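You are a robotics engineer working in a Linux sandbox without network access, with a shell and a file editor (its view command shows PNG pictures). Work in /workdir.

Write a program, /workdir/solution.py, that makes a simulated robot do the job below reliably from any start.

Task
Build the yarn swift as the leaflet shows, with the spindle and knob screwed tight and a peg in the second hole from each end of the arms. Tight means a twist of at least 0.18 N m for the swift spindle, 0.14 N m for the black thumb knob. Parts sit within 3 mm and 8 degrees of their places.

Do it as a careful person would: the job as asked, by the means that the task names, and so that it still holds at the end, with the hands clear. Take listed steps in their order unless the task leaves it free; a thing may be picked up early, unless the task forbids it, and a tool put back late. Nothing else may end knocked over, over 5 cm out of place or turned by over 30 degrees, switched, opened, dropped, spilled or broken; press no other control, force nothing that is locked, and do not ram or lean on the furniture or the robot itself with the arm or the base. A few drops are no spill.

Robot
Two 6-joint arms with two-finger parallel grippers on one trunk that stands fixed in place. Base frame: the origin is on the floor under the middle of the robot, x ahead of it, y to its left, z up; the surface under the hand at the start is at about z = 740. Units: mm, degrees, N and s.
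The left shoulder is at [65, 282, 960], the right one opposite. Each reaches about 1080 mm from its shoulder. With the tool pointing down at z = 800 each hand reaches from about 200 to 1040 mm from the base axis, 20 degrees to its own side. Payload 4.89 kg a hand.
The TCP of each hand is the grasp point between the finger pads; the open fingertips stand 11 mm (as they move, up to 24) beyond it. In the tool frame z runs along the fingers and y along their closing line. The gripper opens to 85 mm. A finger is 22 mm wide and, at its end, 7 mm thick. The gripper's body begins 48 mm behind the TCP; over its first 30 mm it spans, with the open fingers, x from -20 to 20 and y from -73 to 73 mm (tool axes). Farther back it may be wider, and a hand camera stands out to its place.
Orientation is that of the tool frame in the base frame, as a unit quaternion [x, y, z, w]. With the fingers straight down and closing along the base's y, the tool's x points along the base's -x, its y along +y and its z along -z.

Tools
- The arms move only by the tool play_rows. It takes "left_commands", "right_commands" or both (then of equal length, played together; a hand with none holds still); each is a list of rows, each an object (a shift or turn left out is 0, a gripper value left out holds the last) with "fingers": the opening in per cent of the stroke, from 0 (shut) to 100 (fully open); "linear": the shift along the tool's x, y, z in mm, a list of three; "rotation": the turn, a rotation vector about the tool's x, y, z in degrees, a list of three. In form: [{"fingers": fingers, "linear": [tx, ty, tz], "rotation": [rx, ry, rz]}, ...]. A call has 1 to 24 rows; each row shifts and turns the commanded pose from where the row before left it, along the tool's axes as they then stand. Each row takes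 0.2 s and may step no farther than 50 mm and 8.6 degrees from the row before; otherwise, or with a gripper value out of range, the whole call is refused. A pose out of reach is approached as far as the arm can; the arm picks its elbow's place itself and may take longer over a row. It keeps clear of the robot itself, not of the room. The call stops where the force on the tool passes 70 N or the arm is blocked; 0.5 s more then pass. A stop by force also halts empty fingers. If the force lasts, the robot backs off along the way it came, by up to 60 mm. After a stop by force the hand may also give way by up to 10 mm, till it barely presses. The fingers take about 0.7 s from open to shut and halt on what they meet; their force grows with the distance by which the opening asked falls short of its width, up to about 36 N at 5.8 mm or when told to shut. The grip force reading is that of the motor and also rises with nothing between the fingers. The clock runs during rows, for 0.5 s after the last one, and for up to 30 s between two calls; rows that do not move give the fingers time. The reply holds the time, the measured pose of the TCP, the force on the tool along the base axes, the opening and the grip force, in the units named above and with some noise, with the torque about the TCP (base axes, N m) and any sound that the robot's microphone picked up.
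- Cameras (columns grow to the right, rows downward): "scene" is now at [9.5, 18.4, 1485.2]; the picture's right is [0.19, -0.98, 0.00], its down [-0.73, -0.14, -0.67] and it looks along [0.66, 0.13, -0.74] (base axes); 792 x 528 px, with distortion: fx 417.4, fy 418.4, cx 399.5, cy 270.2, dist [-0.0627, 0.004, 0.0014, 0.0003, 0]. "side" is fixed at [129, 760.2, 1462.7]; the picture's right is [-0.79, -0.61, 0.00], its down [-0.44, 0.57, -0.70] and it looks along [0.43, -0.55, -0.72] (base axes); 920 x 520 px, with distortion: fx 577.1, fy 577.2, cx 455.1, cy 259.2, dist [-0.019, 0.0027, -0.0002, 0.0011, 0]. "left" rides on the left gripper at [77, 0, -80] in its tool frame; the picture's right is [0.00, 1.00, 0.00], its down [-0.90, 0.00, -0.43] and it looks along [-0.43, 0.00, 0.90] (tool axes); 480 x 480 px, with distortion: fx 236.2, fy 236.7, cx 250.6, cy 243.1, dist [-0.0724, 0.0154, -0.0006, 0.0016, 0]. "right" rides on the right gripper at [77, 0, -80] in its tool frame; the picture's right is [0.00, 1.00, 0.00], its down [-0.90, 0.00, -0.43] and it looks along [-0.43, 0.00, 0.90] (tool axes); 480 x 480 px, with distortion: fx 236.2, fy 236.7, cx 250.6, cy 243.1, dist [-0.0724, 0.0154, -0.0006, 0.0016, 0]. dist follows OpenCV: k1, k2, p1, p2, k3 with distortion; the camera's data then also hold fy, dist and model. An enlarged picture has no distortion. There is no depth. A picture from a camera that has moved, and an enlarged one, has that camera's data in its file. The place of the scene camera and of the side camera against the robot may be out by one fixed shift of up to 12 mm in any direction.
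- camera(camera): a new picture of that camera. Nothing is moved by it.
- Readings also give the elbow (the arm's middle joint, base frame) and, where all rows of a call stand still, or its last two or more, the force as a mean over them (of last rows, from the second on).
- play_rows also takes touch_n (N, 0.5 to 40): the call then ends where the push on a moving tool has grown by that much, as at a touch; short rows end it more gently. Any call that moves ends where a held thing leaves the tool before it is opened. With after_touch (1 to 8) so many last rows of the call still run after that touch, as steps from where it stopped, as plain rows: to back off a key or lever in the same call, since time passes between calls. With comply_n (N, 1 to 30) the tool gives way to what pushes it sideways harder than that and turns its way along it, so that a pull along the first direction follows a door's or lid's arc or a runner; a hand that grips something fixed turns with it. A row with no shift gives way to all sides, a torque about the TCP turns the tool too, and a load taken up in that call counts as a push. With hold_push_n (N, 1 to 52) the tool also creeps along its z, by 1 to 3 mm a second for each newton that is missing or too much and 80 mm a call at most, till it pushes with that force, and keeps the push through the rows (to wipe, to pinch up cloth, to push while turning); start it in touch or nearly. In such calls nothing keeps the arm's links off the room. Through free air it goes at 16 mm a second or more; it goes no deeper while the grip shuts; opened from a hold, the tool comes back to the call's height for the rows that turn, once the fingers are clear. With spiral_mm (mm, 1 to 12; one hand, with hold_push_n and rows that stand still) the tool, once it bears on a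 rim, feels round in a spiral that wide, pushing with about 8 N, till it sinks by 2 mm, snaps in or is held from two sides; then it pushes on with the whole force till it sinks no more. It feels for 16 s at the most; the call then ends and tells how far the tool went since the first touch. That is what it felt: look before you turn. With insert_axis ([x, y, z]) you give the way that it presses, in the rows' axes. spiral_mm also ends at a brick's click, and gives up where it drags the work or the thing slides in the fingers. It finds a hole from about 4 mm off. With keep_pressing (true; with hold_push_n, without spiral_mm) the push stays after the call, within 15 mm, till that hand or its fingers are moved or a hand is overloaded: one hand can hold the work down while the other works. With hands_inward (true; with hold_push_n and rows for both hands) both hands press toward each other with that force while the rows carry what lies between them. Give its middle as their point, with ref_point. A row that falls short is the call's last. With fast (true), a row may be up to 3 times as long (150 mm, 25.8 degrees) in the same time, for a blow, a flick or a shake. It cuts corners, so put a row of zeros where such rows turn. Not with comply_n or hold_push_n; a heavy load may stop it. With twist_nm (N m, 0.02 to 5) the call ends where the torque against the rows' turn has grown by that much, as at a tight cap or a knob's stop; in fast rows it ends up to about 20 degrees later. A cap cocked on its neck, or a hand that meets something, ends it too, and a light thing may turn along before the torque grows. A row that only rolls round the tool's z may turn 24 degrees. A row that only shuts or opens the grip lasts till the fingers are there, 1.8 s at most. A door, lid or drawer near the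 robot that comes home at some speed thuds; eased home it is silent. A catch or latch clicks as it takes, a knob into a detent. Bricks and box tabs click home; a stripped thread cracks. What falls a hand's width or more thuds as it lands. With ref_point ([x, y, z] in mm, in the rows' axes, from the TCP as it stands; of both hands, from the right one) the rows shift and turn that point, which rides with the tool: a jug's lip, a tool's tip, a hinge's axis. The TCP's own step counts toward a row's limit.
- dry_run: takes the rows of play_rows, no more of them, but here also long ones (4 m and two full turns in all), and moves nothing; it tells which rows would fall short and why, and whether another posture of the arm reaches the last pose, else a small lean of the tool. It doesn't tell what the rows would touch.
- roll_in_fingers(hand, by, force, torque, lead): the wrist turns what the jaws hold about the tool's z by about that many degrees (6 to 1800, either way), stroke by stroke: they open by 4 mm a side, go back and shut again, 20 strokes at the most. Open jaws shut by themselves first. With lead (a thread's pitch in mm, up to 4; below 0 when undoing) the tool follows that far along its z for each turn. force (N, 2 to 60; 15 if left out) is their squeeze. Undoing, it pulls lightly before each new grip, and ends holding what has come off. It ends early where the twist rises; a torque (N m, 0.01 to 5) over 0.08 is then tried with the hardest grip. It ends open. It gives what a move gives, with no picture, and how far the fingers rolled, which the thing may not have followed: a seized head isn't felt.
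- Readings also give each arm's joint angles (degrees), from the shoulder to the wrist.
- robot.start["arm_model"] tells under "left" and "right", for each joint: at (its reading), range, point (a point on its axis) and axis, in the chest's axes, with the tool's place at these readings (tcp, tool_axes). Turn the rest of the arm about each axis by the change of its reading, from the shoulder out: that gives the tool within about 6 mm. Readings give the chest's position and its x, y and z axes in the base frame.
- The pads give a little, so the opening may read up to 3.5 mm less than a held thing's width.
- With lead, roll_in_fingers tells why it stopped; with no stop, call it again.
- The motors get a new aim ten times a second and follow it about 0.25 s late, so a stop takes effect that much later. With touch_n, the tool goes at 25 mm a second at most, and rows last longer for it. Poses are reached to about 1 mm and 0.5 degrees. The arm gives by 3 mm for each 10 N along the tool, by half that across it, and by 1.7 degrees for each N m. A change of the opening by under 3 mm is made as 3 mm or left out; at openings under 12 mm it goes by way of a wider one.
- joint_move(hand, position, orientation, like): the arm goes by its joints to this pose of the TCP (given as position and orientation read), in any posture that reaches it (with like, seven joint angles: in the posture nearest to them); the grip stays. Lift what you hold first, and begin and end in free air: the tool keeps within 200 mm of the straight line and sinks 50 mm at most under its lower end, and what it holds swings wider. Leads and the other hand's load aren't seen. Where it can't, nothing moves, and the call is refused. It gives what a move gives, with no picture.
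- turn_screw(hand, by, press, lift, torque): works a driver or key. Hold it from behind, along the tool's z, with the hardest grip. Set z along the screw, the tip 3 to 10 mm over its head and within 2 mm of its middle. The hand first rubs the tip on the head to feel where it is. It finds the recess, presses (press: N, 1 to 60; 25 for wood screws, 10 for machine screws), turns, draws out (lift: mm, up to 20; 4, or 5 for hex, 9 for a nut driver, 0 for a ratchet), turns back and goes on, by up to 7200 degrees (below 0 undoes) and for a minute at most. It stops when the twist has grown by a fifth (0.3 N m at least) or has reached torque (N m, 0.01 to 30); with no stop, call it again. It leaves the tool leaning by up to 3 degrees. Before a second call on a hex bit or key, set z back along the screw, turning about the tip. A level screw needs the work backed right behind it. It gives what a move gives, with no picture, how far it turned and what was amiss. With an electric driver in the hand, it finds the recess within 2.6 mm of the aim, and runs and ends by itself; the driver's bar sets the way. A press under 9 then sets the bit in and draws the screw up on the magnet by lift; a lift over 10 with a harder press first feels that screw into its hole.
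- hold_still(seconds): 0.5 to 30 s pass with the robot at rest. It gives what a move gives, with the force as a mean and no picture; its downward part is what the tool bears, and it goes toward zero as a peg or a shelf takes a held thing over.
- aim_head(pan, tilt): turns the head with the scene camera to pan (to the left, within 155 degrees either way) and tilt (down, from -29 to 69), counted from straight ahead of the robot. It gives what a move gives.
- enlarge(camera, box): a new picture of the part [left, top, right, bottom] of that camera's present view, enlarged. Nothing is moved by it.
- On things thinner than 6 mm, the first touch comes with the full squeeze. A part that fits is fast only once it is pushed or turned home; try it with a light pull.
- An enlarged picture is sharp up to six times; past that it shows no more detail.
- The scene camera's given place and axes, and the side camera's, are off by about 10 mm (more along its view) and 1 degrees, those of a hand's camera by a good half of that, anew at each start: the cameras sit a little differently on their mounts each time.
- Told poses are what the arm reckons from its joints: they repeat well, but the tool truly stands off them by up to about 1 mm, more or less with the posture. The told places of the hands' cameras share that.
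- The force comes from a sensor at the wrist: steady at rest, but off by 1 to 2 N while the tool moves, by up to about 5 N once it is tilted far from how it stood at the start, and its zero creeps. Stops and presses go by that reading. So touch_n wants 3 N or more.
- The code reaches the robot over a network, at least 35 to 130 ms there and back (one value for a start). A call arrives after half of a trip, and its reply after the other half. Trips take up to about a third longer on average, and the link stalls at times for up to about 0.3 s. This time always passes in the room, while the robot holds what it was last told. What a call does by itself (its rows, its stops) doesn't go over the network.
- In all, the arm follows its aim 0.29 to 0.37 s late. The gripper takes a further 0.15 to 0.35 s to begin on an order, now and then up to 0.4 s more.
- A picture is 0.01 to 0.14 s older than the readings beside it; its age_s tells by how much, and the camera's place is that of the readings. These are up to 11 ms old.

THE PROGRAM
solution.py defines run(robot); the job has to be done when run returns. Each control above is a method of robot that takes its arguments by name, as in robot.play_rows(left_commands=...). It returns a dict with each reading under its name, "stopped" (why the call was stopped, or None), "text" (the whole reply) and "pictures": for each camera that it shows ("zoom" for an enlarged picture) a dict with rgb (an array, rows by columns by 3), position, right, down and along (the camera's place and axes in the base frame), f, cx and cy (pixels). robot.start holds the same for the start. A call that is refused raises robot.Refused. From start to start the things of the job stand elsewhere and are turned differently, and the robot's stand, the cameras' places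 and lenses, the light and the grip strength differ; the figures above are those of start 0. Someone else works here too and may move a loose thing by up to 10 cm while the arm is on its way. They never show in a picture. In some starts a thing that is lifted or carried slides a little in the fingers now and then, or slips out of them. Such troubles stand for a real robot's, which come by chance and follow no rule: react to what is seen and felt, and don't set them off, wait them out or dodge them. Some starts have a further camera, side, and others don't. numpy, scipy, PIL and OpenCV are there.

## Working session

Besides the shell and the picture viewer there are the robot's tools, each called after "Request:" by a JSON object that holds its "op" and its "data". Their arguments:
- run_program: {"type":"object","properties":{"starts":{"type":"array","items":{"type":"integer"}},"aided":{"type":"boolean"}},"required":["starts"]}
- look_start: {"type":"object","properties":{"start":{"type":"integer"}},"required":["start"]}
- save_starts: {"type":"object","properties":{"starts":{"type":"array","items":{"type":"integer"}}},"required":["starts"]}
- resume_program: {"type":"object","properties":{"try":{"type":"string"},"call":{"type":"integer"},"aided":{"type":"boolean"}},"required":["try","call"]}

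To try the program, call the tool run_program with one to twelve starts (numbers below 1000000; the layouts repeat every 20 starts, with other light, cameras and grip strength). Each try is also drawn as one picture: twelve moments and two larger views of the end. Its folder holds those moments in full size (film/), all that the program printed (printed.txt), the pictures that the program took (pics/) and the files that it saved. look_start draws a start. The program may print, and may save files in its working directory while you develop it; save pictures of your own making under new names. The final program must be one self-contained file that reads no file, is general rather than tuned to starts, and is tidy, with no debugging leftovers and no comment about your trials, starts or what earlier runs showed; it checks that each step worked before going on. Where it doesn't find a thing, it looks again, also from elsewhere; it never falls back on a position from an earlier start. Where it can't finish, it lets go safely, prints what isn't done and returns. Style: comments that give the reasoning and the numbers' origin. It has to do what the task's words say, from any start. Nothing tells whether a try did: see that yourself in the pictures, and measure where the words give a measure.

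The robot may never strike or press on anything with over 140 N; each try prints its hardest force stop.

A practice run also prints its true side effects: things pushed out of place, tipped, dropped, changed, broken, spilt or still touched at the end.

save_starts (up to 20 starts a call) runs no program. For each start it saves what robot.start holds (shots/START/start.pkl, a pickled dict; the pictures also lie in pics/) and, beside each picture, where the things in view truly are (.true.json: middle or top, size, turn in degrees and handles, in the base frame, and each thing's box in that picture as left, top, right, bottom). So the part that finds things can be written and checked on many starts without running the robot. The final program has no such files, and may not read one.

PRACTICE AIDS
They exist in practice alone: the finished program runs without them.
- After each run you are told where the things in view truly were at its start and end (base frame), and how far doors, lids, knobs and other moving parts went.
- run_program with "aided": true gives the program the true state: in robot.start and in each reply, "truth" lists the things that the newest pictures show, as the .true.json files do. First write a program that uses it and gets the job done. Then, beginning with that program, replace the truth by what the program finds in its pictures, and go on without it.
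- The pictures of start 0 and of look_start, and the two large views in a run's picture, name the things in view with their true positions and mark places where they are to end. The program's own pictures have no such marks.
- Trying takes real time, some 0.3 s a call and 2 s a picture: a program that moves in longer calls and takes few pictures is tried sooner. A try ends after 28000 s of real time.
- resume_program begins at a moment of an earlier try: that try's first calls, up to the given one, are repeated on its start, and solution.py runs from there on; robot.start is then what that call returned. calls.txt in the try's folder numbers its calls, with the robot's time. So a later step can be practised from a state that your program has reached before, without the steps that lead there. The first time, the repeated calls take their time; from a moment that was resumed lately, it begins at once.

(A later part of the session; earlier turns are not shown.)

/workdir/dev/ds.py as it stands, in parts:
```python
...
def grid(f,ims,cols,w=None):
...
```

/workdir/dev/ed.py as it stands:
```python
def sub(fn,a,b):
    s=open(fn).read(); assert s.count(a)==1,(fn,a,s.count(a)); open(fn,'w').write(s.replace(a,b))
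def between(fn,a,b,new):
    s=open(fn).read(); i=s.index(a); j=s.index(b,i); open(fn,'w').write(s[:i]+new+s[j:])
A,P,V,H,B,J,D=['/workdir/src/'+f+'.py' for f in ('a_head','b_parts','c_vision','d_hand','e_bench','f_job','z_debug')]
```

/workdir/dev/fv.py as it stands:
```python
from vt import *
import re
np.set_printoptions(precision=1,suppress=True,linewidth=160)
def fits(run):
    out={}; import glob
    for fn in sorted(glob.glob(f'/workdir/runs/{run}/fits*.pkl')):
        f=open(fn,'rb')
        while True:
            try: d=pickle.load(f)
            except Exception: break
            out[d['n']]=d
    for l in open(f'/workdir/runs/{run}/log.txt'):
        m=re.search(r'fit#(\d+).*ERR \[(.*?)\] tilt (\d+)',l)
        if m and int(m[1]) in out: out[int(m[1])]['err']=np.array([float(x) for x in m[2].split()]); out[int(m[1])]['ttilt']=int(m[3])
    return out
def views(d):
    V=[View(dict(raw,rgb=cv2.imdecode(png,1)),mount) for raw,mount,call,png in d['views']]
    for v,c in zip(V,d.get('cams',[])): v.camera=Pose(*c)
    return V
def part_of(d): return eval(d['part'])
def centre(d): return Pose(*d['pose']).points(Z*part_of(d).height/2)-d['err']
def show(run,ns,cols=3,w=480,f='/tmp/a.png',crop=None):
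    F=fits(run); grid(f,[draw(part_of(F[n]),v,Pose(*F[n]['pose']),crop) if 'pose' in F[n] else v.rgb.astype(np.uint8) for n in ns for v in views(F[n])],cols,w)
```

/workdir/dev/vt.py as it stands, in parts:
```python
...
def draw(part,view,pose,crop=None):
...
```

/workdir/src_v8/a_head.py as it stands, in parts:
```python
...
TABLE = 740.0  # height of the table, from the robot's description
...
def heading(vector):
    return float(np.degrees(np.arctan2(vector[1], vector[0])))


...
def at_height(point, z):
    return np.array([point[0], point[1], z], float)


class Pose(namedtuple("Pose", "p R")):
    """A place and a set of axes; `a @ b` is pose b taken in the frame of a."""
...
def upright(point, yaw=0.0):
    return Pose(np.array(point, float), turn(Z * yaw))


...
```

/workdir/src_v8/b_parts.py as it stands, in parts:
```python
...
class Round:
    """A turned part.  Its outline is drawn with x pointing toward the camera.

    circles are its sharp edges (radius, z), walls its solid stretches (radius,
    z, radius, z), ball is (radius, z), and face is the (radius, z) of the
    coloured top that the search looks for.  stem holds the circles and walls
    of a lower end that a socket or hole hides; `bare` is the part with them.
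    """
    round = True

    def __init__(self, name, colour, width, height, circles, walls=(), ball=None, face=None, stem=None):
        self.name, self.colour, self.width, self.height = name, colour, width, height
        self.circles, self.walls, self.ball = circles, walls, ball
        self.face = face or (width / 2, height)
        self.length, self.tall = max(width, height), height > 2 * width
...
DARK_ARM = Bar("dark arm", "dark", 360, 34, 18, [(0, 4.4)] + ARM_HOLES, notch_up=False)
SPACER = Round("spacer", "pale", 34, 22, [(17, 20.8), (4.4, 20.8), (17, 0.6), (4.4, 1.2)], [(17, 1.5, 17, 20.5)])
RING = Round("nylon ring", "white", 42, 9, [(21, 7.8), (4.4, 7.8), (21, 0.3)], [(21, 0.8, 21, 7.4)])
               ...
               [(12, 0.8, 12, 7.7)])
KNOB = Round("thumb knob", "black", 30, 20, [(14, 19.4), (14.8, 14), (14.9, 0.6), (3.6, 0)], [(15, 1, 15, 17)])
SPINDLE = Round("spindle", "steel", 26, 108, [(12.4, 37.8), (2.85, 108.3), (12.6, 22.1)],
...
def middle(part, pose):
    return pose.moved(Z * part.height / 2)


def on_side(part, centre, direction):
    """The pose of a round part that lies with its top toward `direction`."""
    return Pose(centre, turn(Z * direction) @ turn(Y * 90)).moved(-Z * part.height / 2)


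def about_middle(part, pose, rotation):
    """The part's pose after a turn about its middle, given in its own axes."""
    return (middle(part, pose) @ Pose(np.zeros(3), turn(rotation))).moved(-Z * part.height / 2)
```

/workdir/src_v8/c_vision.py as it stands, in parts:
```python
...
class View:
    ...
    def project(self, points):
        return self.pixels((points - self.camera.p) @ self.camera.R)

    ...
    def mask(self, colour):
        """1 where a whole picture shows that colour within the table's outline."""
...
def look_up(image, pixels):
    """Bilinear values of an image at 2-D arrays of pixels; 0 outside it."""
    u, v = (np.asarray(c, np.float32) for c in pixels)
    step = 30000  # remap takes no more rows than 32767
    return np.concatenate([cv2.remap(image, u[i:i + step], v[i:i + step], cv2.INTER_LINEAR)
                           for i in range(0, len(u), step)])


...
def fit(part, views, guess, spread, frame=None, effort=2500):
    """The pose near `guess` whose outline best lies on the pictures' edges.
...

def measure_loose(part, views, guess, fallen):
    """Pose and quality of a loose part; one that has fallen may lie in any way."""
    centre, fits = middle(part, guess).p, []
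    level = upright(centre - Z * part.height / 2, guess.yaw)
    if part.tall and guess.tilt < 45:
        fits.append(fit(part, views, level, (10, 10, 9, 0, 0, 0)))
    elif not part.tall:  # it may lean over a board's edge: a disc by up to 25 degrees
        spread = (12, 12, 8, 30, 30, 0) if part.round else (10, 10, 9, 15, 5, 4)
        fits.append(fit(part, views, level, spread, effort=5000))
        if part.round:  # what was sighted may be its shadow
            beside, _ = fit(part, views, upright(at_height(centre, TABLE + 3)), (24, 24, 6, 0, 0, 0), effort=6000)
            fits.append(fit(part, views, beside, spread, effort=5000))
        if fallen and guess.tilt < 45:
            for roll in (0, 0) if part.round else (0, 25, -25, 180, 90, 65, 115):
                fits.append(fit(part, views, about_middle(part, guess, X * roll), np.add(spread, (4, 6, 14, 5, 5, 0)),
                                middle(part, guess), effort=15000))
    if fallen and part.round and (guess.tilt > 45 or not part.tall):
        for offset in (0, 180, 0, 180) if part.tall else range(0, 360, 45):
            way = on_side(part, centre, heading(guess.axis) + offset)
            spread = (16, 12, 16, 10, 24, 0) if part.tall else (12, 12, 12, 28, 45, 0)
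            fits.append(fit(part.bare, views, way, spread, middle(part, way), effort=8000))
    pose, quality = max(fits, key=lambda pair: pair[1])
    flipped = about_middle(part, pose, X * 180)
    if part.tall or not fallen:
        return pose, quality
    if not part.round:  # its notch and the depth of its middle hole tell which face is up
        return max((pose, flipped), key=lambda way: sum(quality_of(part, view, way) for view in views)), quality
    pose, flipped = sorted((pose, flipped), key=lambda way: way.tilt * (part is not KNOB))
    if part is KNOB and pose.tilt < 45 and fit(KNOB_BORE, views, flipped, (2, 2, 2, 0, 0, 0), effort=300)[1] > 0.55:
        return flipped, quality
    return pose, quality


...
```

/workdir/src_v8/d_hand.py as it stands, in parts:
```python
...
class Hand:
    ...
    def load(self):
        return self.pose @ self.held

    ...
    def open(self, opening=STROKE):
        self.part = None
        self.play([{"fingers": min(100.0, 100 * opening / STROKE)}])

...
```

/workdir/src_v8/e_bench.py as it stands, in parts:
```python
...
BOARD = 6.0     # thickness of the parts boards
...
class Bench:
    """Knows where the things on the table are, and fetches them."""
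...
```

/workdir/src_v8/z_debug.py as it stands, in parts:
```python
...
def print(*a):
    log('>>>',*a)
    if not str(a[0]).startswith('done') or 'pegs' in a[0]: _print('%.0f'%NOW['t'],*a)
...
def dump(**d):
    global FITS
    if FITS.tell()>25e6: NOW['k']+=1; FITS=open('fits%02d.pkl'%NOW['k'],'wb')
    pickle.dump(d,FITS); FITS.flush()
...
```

```bash
cd /workdir/dev && python3 -c "
from fv import *
show('052_start103',[808,806,788],cols=4,w=400)"; for s in 100 104 111 101 106 107; do echo "=== $s"; grep -E '>>>|DROPPED|MOVED' ../runs/052_start$s/log.txt | grep -v 'was dropped' | cut -c1-110 | awk '{k=$0; sub(/^ *[0-9.]+ c[0-9]+ /,"",k); if(k!=p) print; p=k}' | tail -14; done
```

```text
=== 100
  98.8 c57 DROPPED notched foot [699.4 154.7 897. ] [np.float64(-47.2036215349576), 0, 0]
 115.9 c71 >>> the notched foot is not in its place
 207.1 c126 >>> done: lay the notched foot
 246.4 c148 DROPPED cross foot [725.2 294.  909.7] [np.float64(-65.82297885209162), 0, 0]
 258.4 c158 >>> the cross foot is not in its place
 311.5 c189 >>> done: fit the cross foot
 361.0 c215 DROPPED spindle [704.8 -44.9 921.5] [0, -1.3068590048597368, 0]
 372.0 c225 >>> the spindle is not in its place
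 684.7 c380 >>> stopped, because the spindle is nowhere to be seen
 684.7 c380 >>> not done: screw in the spindle; slide on the spacer; slide on the nylon ring; slide on the pal
=== 104
 100.0 c57 DROPPED notched foot [611.3  43.4 806.3] [0, 0, 0]
 113.4 c67 >>> the notched foot is not in its place
 135.5 c77 >>> the notched foot is no longer where it was seen; starting this step again
 248.2 c139 >>> done: lay the notched foot
 302.0 c173 >>> done: fit the cross foot
 348.2 c199 DROPPED spindle [ 570.8 -235.2  920.7] [0, 0.2618620787536994, 0]
 359.3 c209 >>> the spindle is not in its place
 796.6 c388 >>> stopped, because the spindle is nowhere to be seen
 796.6 c388 >>> not done: screw in the spindle; slide on the spacer; slide on the nylon ring; slide on the pal
=== 111
 170.3 c99 >>> done: lay the notched foot
 186.8 c109 >>> the cross foot is no longer where it was seen; starting this step again
 258.0 c153 >>> done: fit the cross foot
 304.1 c178 DROPPED spindle [745.8  -6.4 920.9] [0, -4.230884962948344, 0]
 315.1 c188 >>> the spindle is not in its place
 513.5 c280 >>> stopped, because the spindle is nowhere to be seen
 513.5 c280 >>> not done: screw in the spindle; slide on the spacer; slide on the nylon ring; slide on the pal
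=== 101
 103.1 c59 DROPPED notched foot [602.3  78.2 805.7] [0, 0, 0]
 121.0 c73 >>> the notched foot is not in its place
 217.1 c130 >>> done: lay the notched foot
 266.8 c160 >>> done: fit the cross foot
 309.2 c182 DROPPED spindle [ 629.2 -125.2  910.8] [0, 6.721245019204563, 0]
 437.6 c249 >>> the place for the spindle cannot be made out; starting this step again
 479.8 c274 >>> the spindle is not in its place
 607.0 c344 >>> the place for the spindle cannot be made out; starting this step again
 649.5 c369 >>> the spindle is not in its place
 754.3 c415 >>> the spindle is no longer where it was seen; starting this step again
 890.8 c487 >>> the place for the spindle cannot be made out; starting this step again
 932.8 c512 >>> the spindle is not in its place
1260.9 c651 >>> stopped, because the spindle is nowhere to be seen
1260.9 c651 >>> not done: screw in the spindle; slide on the spacer; slide on the nylon ring; slide on the pal
=== 106
  98.8 c56 DROPPED notched foot [604.3 133.5 896.4] [np.float64(59.66667285167994), 0, 0]
 305.3 c158 >>> done: lay the notched foot
 338.8 c178 DROPPED cross foot [559.5 149.5 815.9] [0, 0, 0]
 350.9 c188 >>> the cross foot is not in its place
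 385.1 c207 >>> the cross foot slipped out of the fingers; starting this step again
 393.1 c213 >>> the cross foot is not in its place
 434.4 c240 >>> done: fit the cross foot
 478.3 c264 DROPPED spindle [ 615.  -132.   920.4] [0, -11.951052255523152, 0]
 489.1 c274 >>> the spindle is not in its place
 600.6 c336 >>> the place for the spindle cannot be made out; starting this step again
 640.9 c361 >>> the spindle is not in its place
 972.4 c497 >>> stopped, because the spindle is nowhere to be seen
 972.4 c497 >>> not done: screw in the spindle; slide on the spacer; slide on the nylon ring; slide on the pal
=== 107
 162.3 c99 >>> done: lay the notched foot
 177.5 c109 >>> the cross foot is no longer where it was seen; starting this step again
 218.1 c133 DROPPED cross foot [605.3 170.4 902.8] [np.float64(-56.303160834060066), 0, 0]
 229.5 c143 >>> the cross foot is not in its place
 288.7 c179 >>> done: fit the cross foot
 331.1 c203 DROPPED spindle [ 622.  -247.9  921.4] [0, -6.287837638298245, 0]
 341.7 c213 >>> the spindle is not in its place
 373.9 c230 >>> the fingers met something beside the spindle; starting this step again
 491.7 c296 >>> the place for the spindle cannot be made out; starting this step again
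 520.9 c312 >>> the spindle is not in its place
 632.6 c376 >>> the place for the spindle cannot be made out; starting this step again
 664.0 c393 >>> the spindle is not in its place
1001.4 c551 >>> stopped, because the spindle is nowhere to be seen
1001.4 c551 >>> not done: screw in the spindle; slide on the spacer; slide on the nylon ring; slide on the pal
```

View /tmp/a.png

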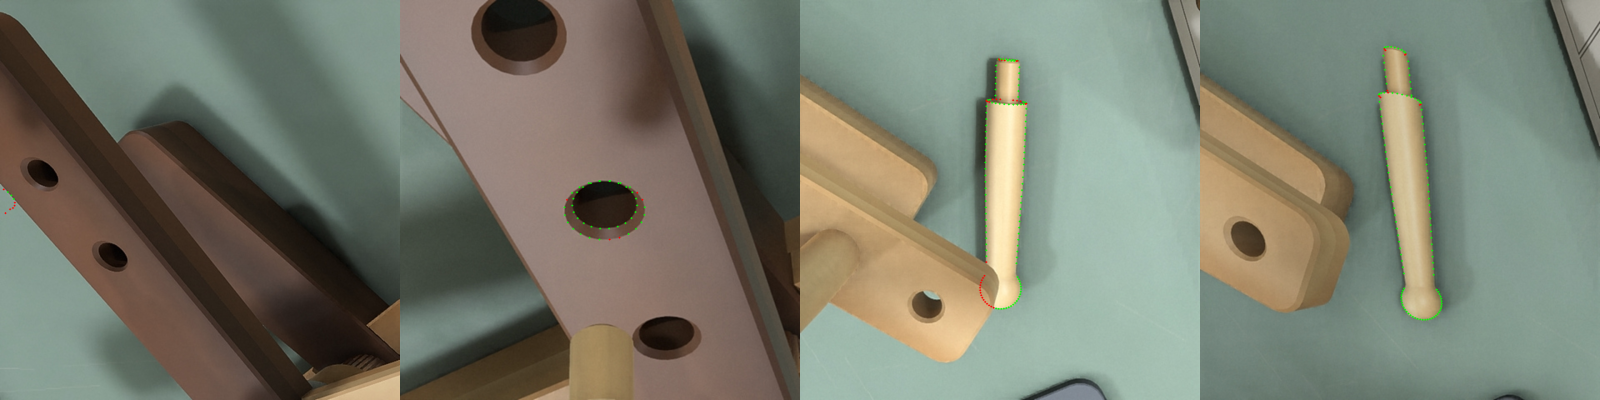

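```bash
cd /workdir && grep -E '^ *(145[5-9]|146[0-5])\b' runs/052_start103/calls.txt | cut -c1-220; cd dev; python3 -c "
from fv import *
F=fits('052_start103')
for n in (807,822,827): print(n,F[n]['cams'][0][0],F[n]['cams'][0][1][:,2])"
```

```text
1455 2532.0 s play_rows
1456 2533.3 s play_rows
1457 2536.1 s play_rows
1458 2537.1 s play_rows
1459 2539.2 s play_rows
1460 2544.7 s play_rows
1461 2545.5 s play_rows
1462 2545.6 s enlarge
1463 2547.5 s play_rows
1464 2547.6 s enlarge
1465 2552.3 s play_rows
807 [ 376.6  479.9 1087.1] [ 0.4 -0.  -0.9]
822 [ 442.8  511.5 1035.8] [-0.  -0.9 -0.3]
827 [ 683.1  597.2 1035. ] [-0.  -0.9 -0.3]
```

```bash
cd /workdir/dev && cat > mk4.py <<'E'
# collects stereo pairs of fallen discs with truth
from fv import *
import glob
out=[]
for r in sorted(glob.glob('/workdir/runs/0[345]*_start*')):
    run=r.split('/')[-1]
    try: F=fits(run)
    except Exception: continue
    G={}
    for n,d in sorted(F.items()):
        if d['who']=='measure_loose' and d['part'] in('KNOB','SPACER','RING','WASHER') and 'err' in d: G.setdefault(d['views'][0][2],[]).append(d)
    for g in G.values():
        if len(g)<8: continue
        d=g[0]; out.append(dict(run=run,d=d,c=centre(d),tilt=d['ttilt'],best=max((x['q'],np.linalg.norm(x['err'])) for x in g),lying=not any(x['effort']==15000 for x in g)))
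pickle.dump(out,open('/tmp/discs.pkl','wb'))
import collections
print(len(out),collections.Counter((o['d']['part'],min(int((o['tilt']+45)//90),2),np.linalg.norm(middle(part_of(o['d']),Pose(*o['d']['guess'])).p-o['c'])<40) for o in out))
E
python3 mk4.py
```

```text
143 Counter({('KNOB', 0, np.False_): 30, ('KNOB', 1, np.True_): 27, ('SPACER', 1, np.True_): 21, ('KNOB', 0, np.True_): 20, ('KNOB', 1, np.False_): 12, ('WASHER', 2, np.True_): 11, ('RING', 0, np.True_): 9, ('WASHER', 0, np.True_): 4, ('SPACER', 1, np.False_): 3, ('WASHER', 0, np.False_): 3, ('SPACER', 0, np.True_): 2, ('SPACER', 2, np.True_): 1})
```

```bash
cd /workdir/dev && cat > ml4.py <<'E'
from fv import *
from multiprocessing import Pool
cv2.setNumThreads(1)
D=pickle.load(open('/tmp/discs.pkl','rb'))
if len(sys.argv)>1: D=[o for o in D if o['d']['part'] in sys.argv[1:]]
def job(o):
    d=o['d']; part=part_of(d); g=Pose(*d['guess']); c=o['c']
    if o['lying']: g=on_side(part,middle(part,g).p,0)
    t=time.process_time(); p,q=measure_loose(part,views(d),g,True)
    return o['run'],d['n'],d['part'],o['tilt'],np.linalg.norm(middle(part,g).p-c),o['best'][0],o['best'][1],q,np.linalg.norm(middle(part,p).p-c),p.tilt,time.process_time()-t
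with Pool(2) as p: R=p.map(job,D)
ok=lambda r:r[8]<3.5 and (abs(r[9]-r[3])<25 or r[2]!='KNOB' and abs(180-r[9]-r[3])<25)
for r in R:
    if r[4]<40 and (not ok(r) or r[7]<0.4) or not ok(r) and r[7]>0.3: print('%s #%d %s tilt %d guess %.0f | old q%.2f e%.1f | new q%.2f e%.1f tilt %.0f t%.1f'%r)
print('ok',sum(ok(r) for r in R),'near',sum(r[4]<40 for r in R),'cpu',np.mean([r[-1] for r in R]))
print('true lying knob q',np.round(sorted(r[7] for r in R if ok(r) and r[2]=='KNOB' and 45<r[3]<135),2).tolist())
E
time python3 ml4.py
```

```text
052_start103 #159 WASHER tilt 24 guess 136 | old q0.69 e138.6 | new q0.69 e138.6 tilt 1 t5.6
052_start103 #267 KNOB tilt 90 guess 14 | old q0.32 e20.5 | new q0.31 e6.0 tilt 48 t4.6
052_start103 #280 KNOB tilt 90 guess 17 | old q0.34 e16.4 | new q0.30 e5.4 tilt 20 t4.8
052_start103 #296 KNOB tilt 90 guess 17 | old q0.36 e16.7 | new q0.31 e5.3 tilt 20 t4.6
052_start103 #312 KNOB tilt 90 guess 17 | old q0.34 e17.2 | new q0.34 e17.2 tilt 12 t4.8
052_start103 #339 KNOB tilt 90 guess 17 | old q0.30 e16.6 | new q0.33 e16.4 tilt 10 t4.8
052_start103 #353 KNOB tilt 90 guess 15 | old q0.36 e4.9 | new q0.31 e6.0 tilt 47 t5.6
052_start103 #369 KNOB tilt 90 guess 19 | old q0.30 e18.1 | new q0.33 e16.5 tilt 10 t4.8
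052_start103 #383 KNOB tilt 90 guess 17 | old q0.34 e17.0 | new q0.34 e16.5 tilt 11 t4.6
052_start103 #399 KNOB tilt 90 guess 15 | old q0.31 e23.6 | new q0.31 e16.7 tilt 72 t5.0
052_start103 #412 KNOB tilt 90 guess 17 | old q0.32 e3.9 | new q0.32 e16.8 tilt 11 t5.3
052_start103 #494 KNOB tilt 90 guess 17 | old q0.32 e6.5 | new q0.32 e6.5 tilt 19 t5.2
052_start103 #508 KNOB tilt 90 guess 23 | old q0.31 e15.8 | new q0.32 e15.4 tilt 12 t5.9
052_start103 #522 KNOB tilt 90 guess 39 | old q0.31 e7.4 | new q0.29 e8.3 tilt 8 t5.5
052_start103 #578 KNOB tilt 90 guess 36 | old q0.30 e10.3 | new q0.29 e10.3 tilt 13 t5.4
052_start103 #592 KNOB tilt 90 guess 17 | old q0.31 e3.9 | new q0.32 e2.6 tilt 16 t5.0
052_start103 #621 KNOB tilt 90 guess 40 | old q0.30 e7.0 | new q0.31 e10.4 tilt 13 t5.3
052_start114 #283 KNOB tilt 25 guess 72 | old q0.32 e84.0 | new q0.31 e84.4 tilt 77 t4.0
052_start119 #76 SPACER tilt 90 guess 10 | old q0.47 e1.6 | new q0.49 e3.7 tilt 89 t3.9
052_start119 #89 SPACER tilt 90 guess 13 | old q0.41 e2.5 | new q0.40 e1.0 tilt 87 t6.9
052_start119 #118 SPACER tilt 90 guess 10 | old q0.51 e1.6 | new q0.43 e9.0 tilt 78 t3.6
052_start119 #223 KNOB tilt 90 guess 18 | old q0.27 e9.2 | new q0.27 e4.0 tilt 92 t4.6
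052_start119 #252 KNOB tilt 90 guess 21 | old q0.37 e17.3 | new q0.37 e17.3 tilt 15 t4.1
052_start119 #280 KNOB tilt 90 guess 20 | old q0.37 e17.7 | new q0.37 e17.9 tilt 12 t4.0
052_start119 #308 KNOB tilt 90 guess 14 | old q0.37 e1.8 | new q0.30 e17.4 tilt 7 t4.0
052_start119 #324 KNOB tilt 90 guess 21 | old q0.35 e16.6 | new q0.35 e16.7 tilt 14 t4.1
052_start119 #340 KNOB tilt 90 guess 16 | old q0.37 e16.9 | new q0.36 e16.9 tilt 14 t4.1
052_start119 #356 KNOB tilt 90 guess 16 | old q0.37 e16.1 | new q0.37 e16.1 tilt 14 t4.2
052_start119 #372 KNOB tilt 90 guess 16 | old q0.38 e16.2 | new q0.37 e16.2 tilt 14 t4.1
ok 75 near 95 cpu 4.990953132097901
true lying knob q [0.41, 0.49, 0.51, 0.51]
real	6m4.091s
user	11m27.290s
sys	0m27.575s
```

```bash
cd /workdir/dev && cat > kn1.py <<'E'
from fv import *
from multiprocessing import Pool
cv2.setNumThreads(1)
D=[o for o in pickle.load(open('/tmp/discs.pkl','rb')) if o['d']['part']=='KNOB' and 45<o['tilt']<135 and np.linalg.norm(middle(KNOB,Pose(*o['d']['guess'])).p-o['c'])<30]
def job(o):
    V=views(o['d'])
    p,q=max((fit(KNOB,V,w,(2.5,2.5,2.5,16,4,0),middle(KNOB,w),effort=1500) for w in (on_side(KNOB,o['c'],h) for h in range(0,360,30))),key=lambda a:a[1])
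    return tuple(p),q
with Pool(2) as p: R=p.map(job,D)
for o,(p,q) in zip(D,R): o['true']=p; print(o['run'],o['d']['n'],'q %.2f'%q,middle(KNOB,Pose(*p)).p-o['c'],'%.0f'%heading(Pose(*p).axis))
pickle.dump(D,open('/tmp/knobs.pkl','wb'))
S=[D[k] for k in (0,1,3,5,12,len(D)-1)]
grid('/tmp/a.png',[draw(KNOB,v,Pose(*o['true']),1) for o in S for v in views(o['d'])],4,380)
E
python3 kn1.py
```

```text
052_start103 251 q 0.51 [ 1.3 -1.  -0.3] 161
052_start103 267 q 0.49 [ 0.4 -0.1  0.1] -90
052_start103 280 q 0.45 [ 0.3 -0.   0.2] -90
052_start103 296 q 0.48 [0.3 0.1 0.1] -90
052_start103 312 q 0.50 [ 0.4 -0.2 -0.2] -90
052_start103 339 q 0.48 [ 0.4 -0.1  0.1] -90
052_start103 353 q 0.49 [ 0.4 -0.  -0.2] -90
052_start103 369 q 0.47 [ 0.4 -0.   0.5] -90
052_start103 383 q 0.49 [ 0.5 -0.  -0. ] -90
052_start103 399 q 0.50 [ 0.3 -0.   0. ] -90
052_start103 412 q 0.48 [0.5 0.  0. ] -90
052_start103 478 q 0.49 [ 0.4 -0.1  0. ] -90
052_start103 494 q 0.50 [ 0.7 -0.6 -0.5] -90
052_start103 508 q 0.47 [ 0.6 -0.6 -0.1] -90
052_start103 592 q 0.47 [ 0.5 -0.4  0. ] -90
052_start103 635 q 0.51 [ 0.4 -0.6 -0.2] -90
052_start119 223 q 0.39 [ 0.2  0.6 -0.8] -160
052_start119 236 q 0.41 [ 0.3  0.4 -0.7] -160
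052_start119 252 q 0.48 [ 0.2  0.8 -0.7] -91
052_start119 280 q 0.46 [-0.  1. -1.] -90
052_start119 308 q 0.48 [ 0.1  0.9 -0.9] -90
052_start119 324 q 0.48 [ 0.4  0.8 -0.7] -88
052_start119 340 q 0.48 [ 0.4  0.8 -1. ] -88
052_start119 356 q 0.49 [ 0.8  0.8 -1. ] -88
052_start119 372 q 0.48 [ 0.8  0.6 -1. ] -88
```

View /tmp/a.png

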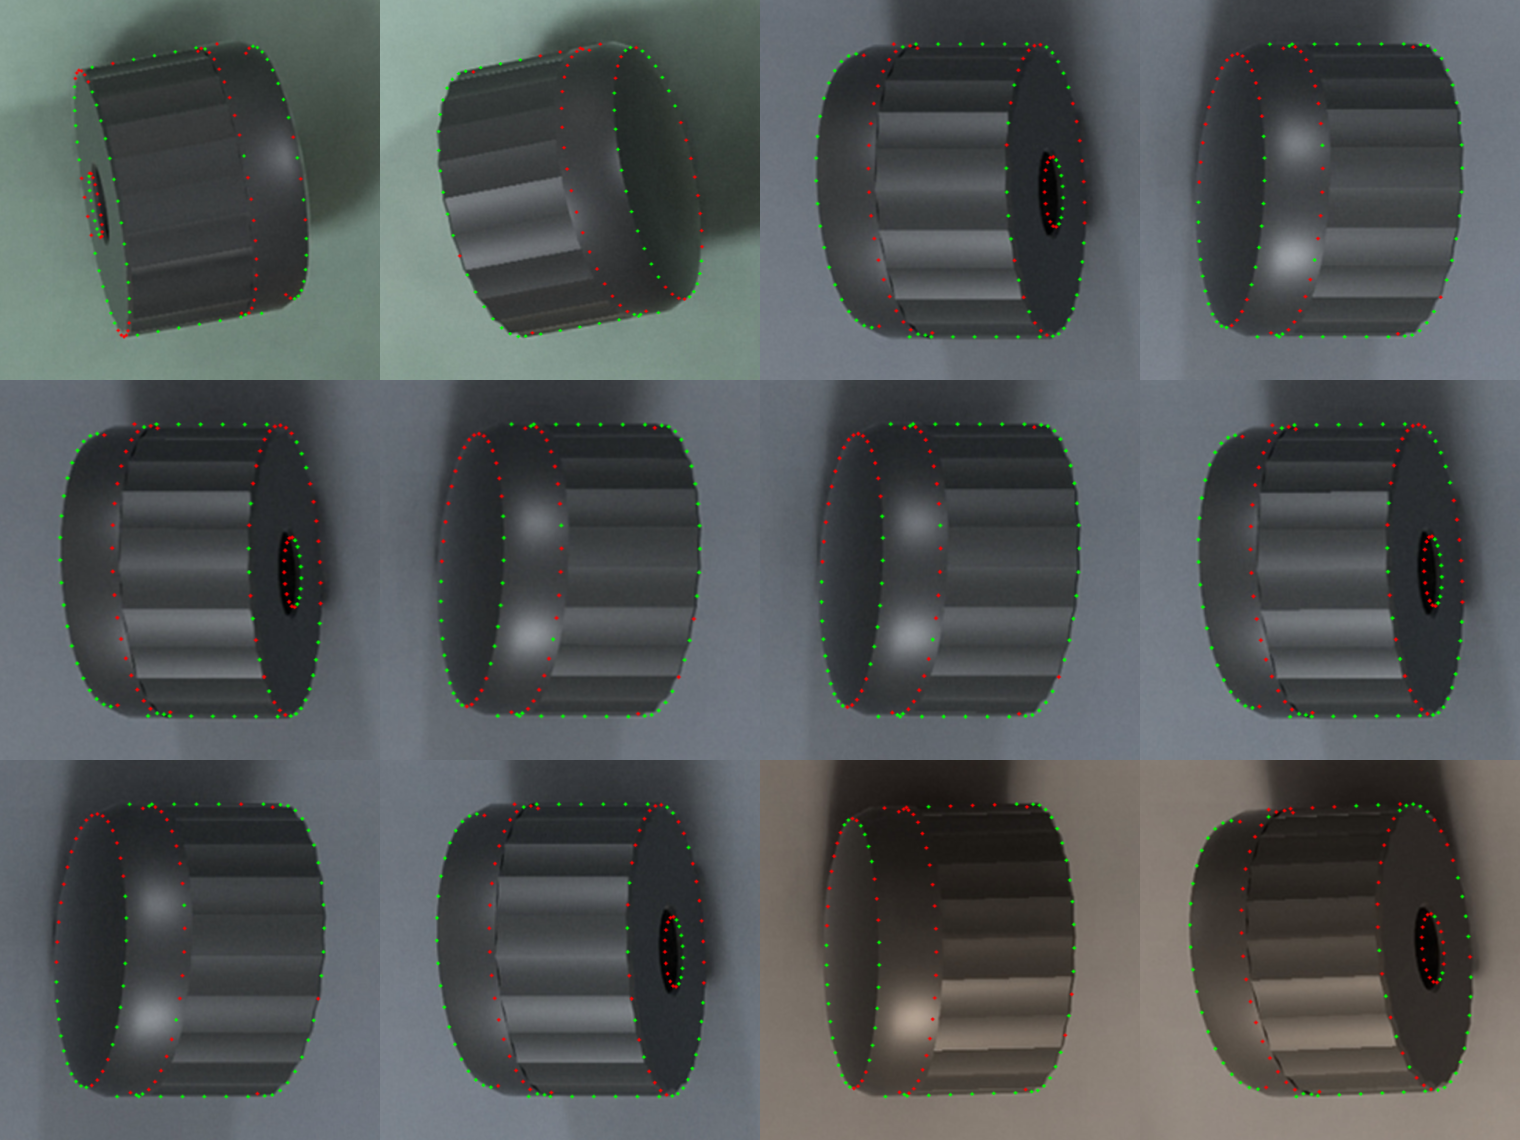

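```bash
cd /workdir && grep -lE "thumb knob.*ERR.*tilt 1[78][0-9]" runs/*/log.txt; grep -h "knob's bore" runs/*/log.txt | awk '{print $8}' | sort -n | tail -8 | tr '\n' ' '
```

```text
(no output)
```

```bash
cd /workdir/dev && cat > e1.py <<'E'
from ed import *
between(V,'def measure_loose(','    pose, quality = max(fits, key','''def measure_loose(part, views, guess, fallen):
    """Pose and quality of a loose part; one that has fallen may lie in any way."""
    centre, fits = middle(part, guess).p, []
    level = upright(centre - Z * part.height / 2, guess.yaw)
    if part.tall and guess.tilt < 45:
        fits.append(fit(part, views, level, (10, 10, 9, 0, 0, 0)))
    elif not part.tall:  # it may lean over a board's edge: a disc by up to 25 degrees
        spread = (12, 12, 8, 30, 30, 0) if part.round else (10, 10, 9, 15, 5, 4)
        fits.append(fit(part, views, level, spread, effort=5000))
        if part.round:  # what was sighted may be its shadow, so the ground round about is searched too
            beside, _ = fit(part, views, upright(at_height(centre, TABLE + 3)), (24, 24, 6, 0, 0, 0), effort=6000)
            fits.append(fit(part, views, beside, spread, effort=5000))
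        if fallen and guess.tilt < 45:
            for roll in (0, 0) if part.round else (0, 25, -25, 180, 90, 65, 115):
                fits.append(fit(part, views, about_middle(part, guess, X * roll), np.add(spread, (4, 6, 14, 5, 5, 0)),
                                middle(part, guess), effort=15000))
    if fallen and part.tall and guess.tilt > 45:
        for offset in (0, 180, 0, 180):
            way = on_side(part, centre, heading(guess.axis) + offset)
            fits.append(fit(part.bare, views, way, (16, 12, 16, 10, 24, 0), middle(part, way), effort=8000))
    elif fallen and part.round and not part.tall:
        ways = [on_side(part, at_height(centre, TABLE + 3 + part.width / 2), angle) for angle in range(0, 360, 30)]
        resting = [fit(part, views, way, (5, 26, 26, 18, 0, 0), middle(part, way), effort=8000) for way in ways]
        for way, _ in sorted(resting, key=lambda pair: -pair[1])[:3]:
            fits.append(fit(part, views, way, (4, 3, 3, 10, 20, 0), middle(part, way), effort=4000))
        fits += resting
''')
sub(P,'(14.9, 0.6), (3.6, 0)]','(14.9, 0.6), (4.3, 0.4)]')
E
python3 e1.py; time python3 ml4.py KNOB SPACER
```

```text
040_start13 #155 SPACER tilt 90 guess 10 | old q0.45 e0.4 | new q0.51 e4.6 tilt 90 t5.3
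040_start15 #194 SPACER tilt 90 guess 9 | old q0.49 e3.6 | new q0.51 e4.2 tilt 90 t5.9
040_start15 #220 SPACER tilt 90 guess 9 | old q0.53 e1.7 | new q0.51 e3.6 tilt 89 t5.4
052_start119 #76 SPACER tilt 90 guess 10 | old q0.47 e1.6 | new q0.50 e4.2 tilt 90 t7.2
052_start119 #89 SPACER tilt 90 guess 13 | old q0.41 e2.5 | new q0.49 e4.3 tilt 90 t9.2
052_start119 #223 KNOB tilt 90 guess 18 | old q0.27 e9.2 | new q0.39 e1.0 tilt 90 t6.4
ok 72 near 71 cpu 7.033136040887931
true lying knob q [0.39, 0.41, 0.46, 0.46, 0.47, 0.47, 0.47, 0.48, 0.48, 0.48, 0.48, 0.48, 0.49, 0.49, 0.49, 0.49, 0.49, 0.49, 0.5, 0.5, 0.5, 0.5, 0.5, 0.5, 0.51, 0.51, 0.51, 0.51, 0.51]
real	7m2.878s
user	12m57.466s
sys	0m39.268s
```

```bash
cd /workdir/dev && cat > sp1.py <<'E'
from fv import *
D=[o for o in pickle.load(open('/tmp/discs.pkl','rb')) if (o['run'],o['d']['n']) in (('040_start13',155),('040_start15',194),('052_start119',76),('052_start119',89))]
I=[]
for o in D:
    V=views(o['d']); p,q=measure_loose(SPACER,V,Pose(*o['d']['guess']),True); print(q,middle(SPACER,p).p-o['c'],heading(p.axis))
    I+=[draw(SPACER,v,p,1) for v in V]
grid('/tmp/a.png',I,4,380)
E
python3 sp1.py
```

```text
0.44718632874665437 [0.  0.3 0.1] 90.79966761134558
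0.5056000109072085 [ 0.7  0.5 -4.2] 89.11282152689766
0.5009825317947952 [ 0.9  0.4 -4. ] -91.43850094853987
0.48867144408049407 [ 1.6 -0.2 -4.1] -90.37025289238093
```

View /tmp/a.png

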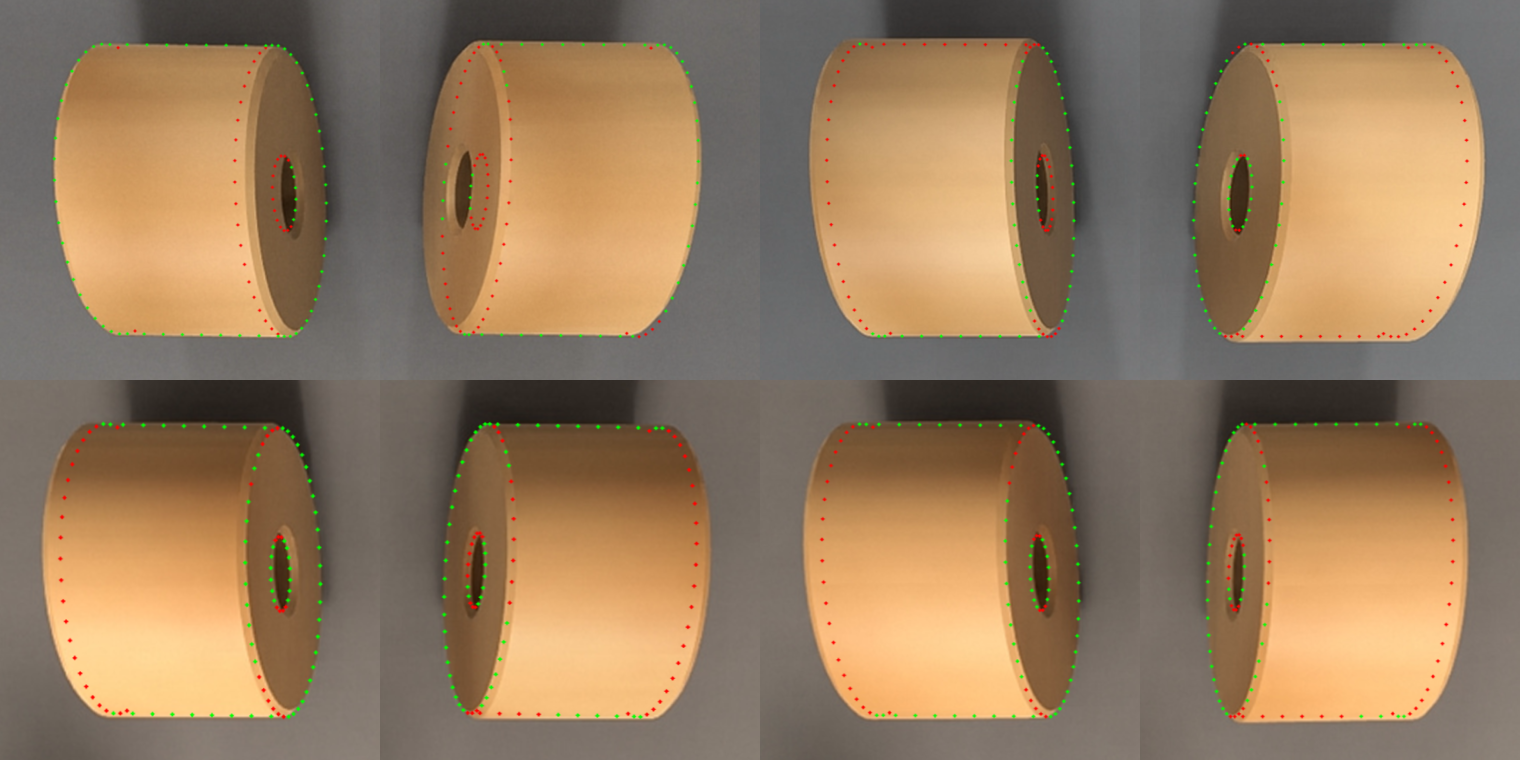

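```bash
cd /workdir/dev && cat > e2.py <<'E'
from ed import *
sub(P,'''SPACER = Round("spacer", "pale", 34, 22, [(17, 20.8), (4.4, 20.8), (17, 0.6), (4.4, 1.2)], [(17, 1.5, 17, 20.5)])''',
'''SPACER = Round("spacer", "pale", 34, 22, [(17, 20.8), (4.4, 20.8), (17, 0.6), (4.4, 1.2)], [(17, 1.5, 17, 20.5)],
               stem=([(15.8, 0), (15.8, 22)], []))''')
sub(P,'''    coloured top that the search looks for.  stem holds the circles and walls
    of a lower end that a socket or hole hides; `bare` is the part with them.''',
'''    coloured top that the search looks for.  stem holds the circles and walls
    that do not show while it stands in its place; `bare` is the part with them.''')
between(V,'        resting = [fit(part, views, way','    pose, quality = max(fits, key','''        resting = [fit(part.bare, views, way, (5, 26, 26, 18, 0, 0), middle(part, way), effort=8000) for way in ways]
        for way, _ in sorted(resting, key=lambda pair: -pair[1])[:3]:
            fits.append(fit(part.bare, views, way, (5, 3, 3, 10, 20, 0), middle(part, way), effort=4000))
        fits += resting
''')
E
python3 e2.py; python3 sp1.py; python3 sp1.py
```

```text
0.5098534961079442 [ 0.2 -0.6 -0.7] 89.61133851062961
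0.5399949017693014 [-0.1  0.1 -0.7] -90.13588596827051
0.5519649594329125 [ 0.1  0.6 -0.8] 89.76201701626988
0.5353136284406795 [ 0.8  0.1 -0.4] -89.15441809983407
0.5098534961079442 [ 0.2 -0.6 -0.7] 89.61133851062961
0.5399949017693014 [-0.1  0.1 -0.7] -90.13588596827051
0.5519649594329125 [ 0.1  0.6 -0.8] 89.76201701626988
0.5353136284406795 [ 0.8  0.1 -0.4] -89.15441809983407
```

```bash
cd /workdir/dev && cat > rl.py <<'E'
from fv import *
def relief(run,upto):
    F=fits(run); R=np.full(Bench.GROUND.shape[:2],np.nan); last=None
    for n,d in sorted(F.items()):
        if d['who']=='survey' and n<=upto:
            view=views(d)[0]; last=view
            for s,h in (('table',0),('board',BOARD)): R[look_up(view.mask(s),view.project(Bench.GROUND+Z*h))>.5]=h
    return R,F
def pic(R): return cv2.resize(np.where(np.isnan(R),0,np.where(R==0,255,110)).astype(np.uint8)[::-1,::-1],None,fx=2,fy=2,interpolation=0)
if __name__=='__main__':
    R,F=relief('052_start103',785)
    a=np.dstack([pic(R)]*3); b=[cv2.resize(views(F[n])[0].rgb.astype(np.uint8)[::-1,::-1],(400,400)) for n in (771,772)]
    cv2.imwrite('/tmp/a.png',np.hstack([a]+b)[...,::-1])
E
python3 rl.py
```

```text
(no output)
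```

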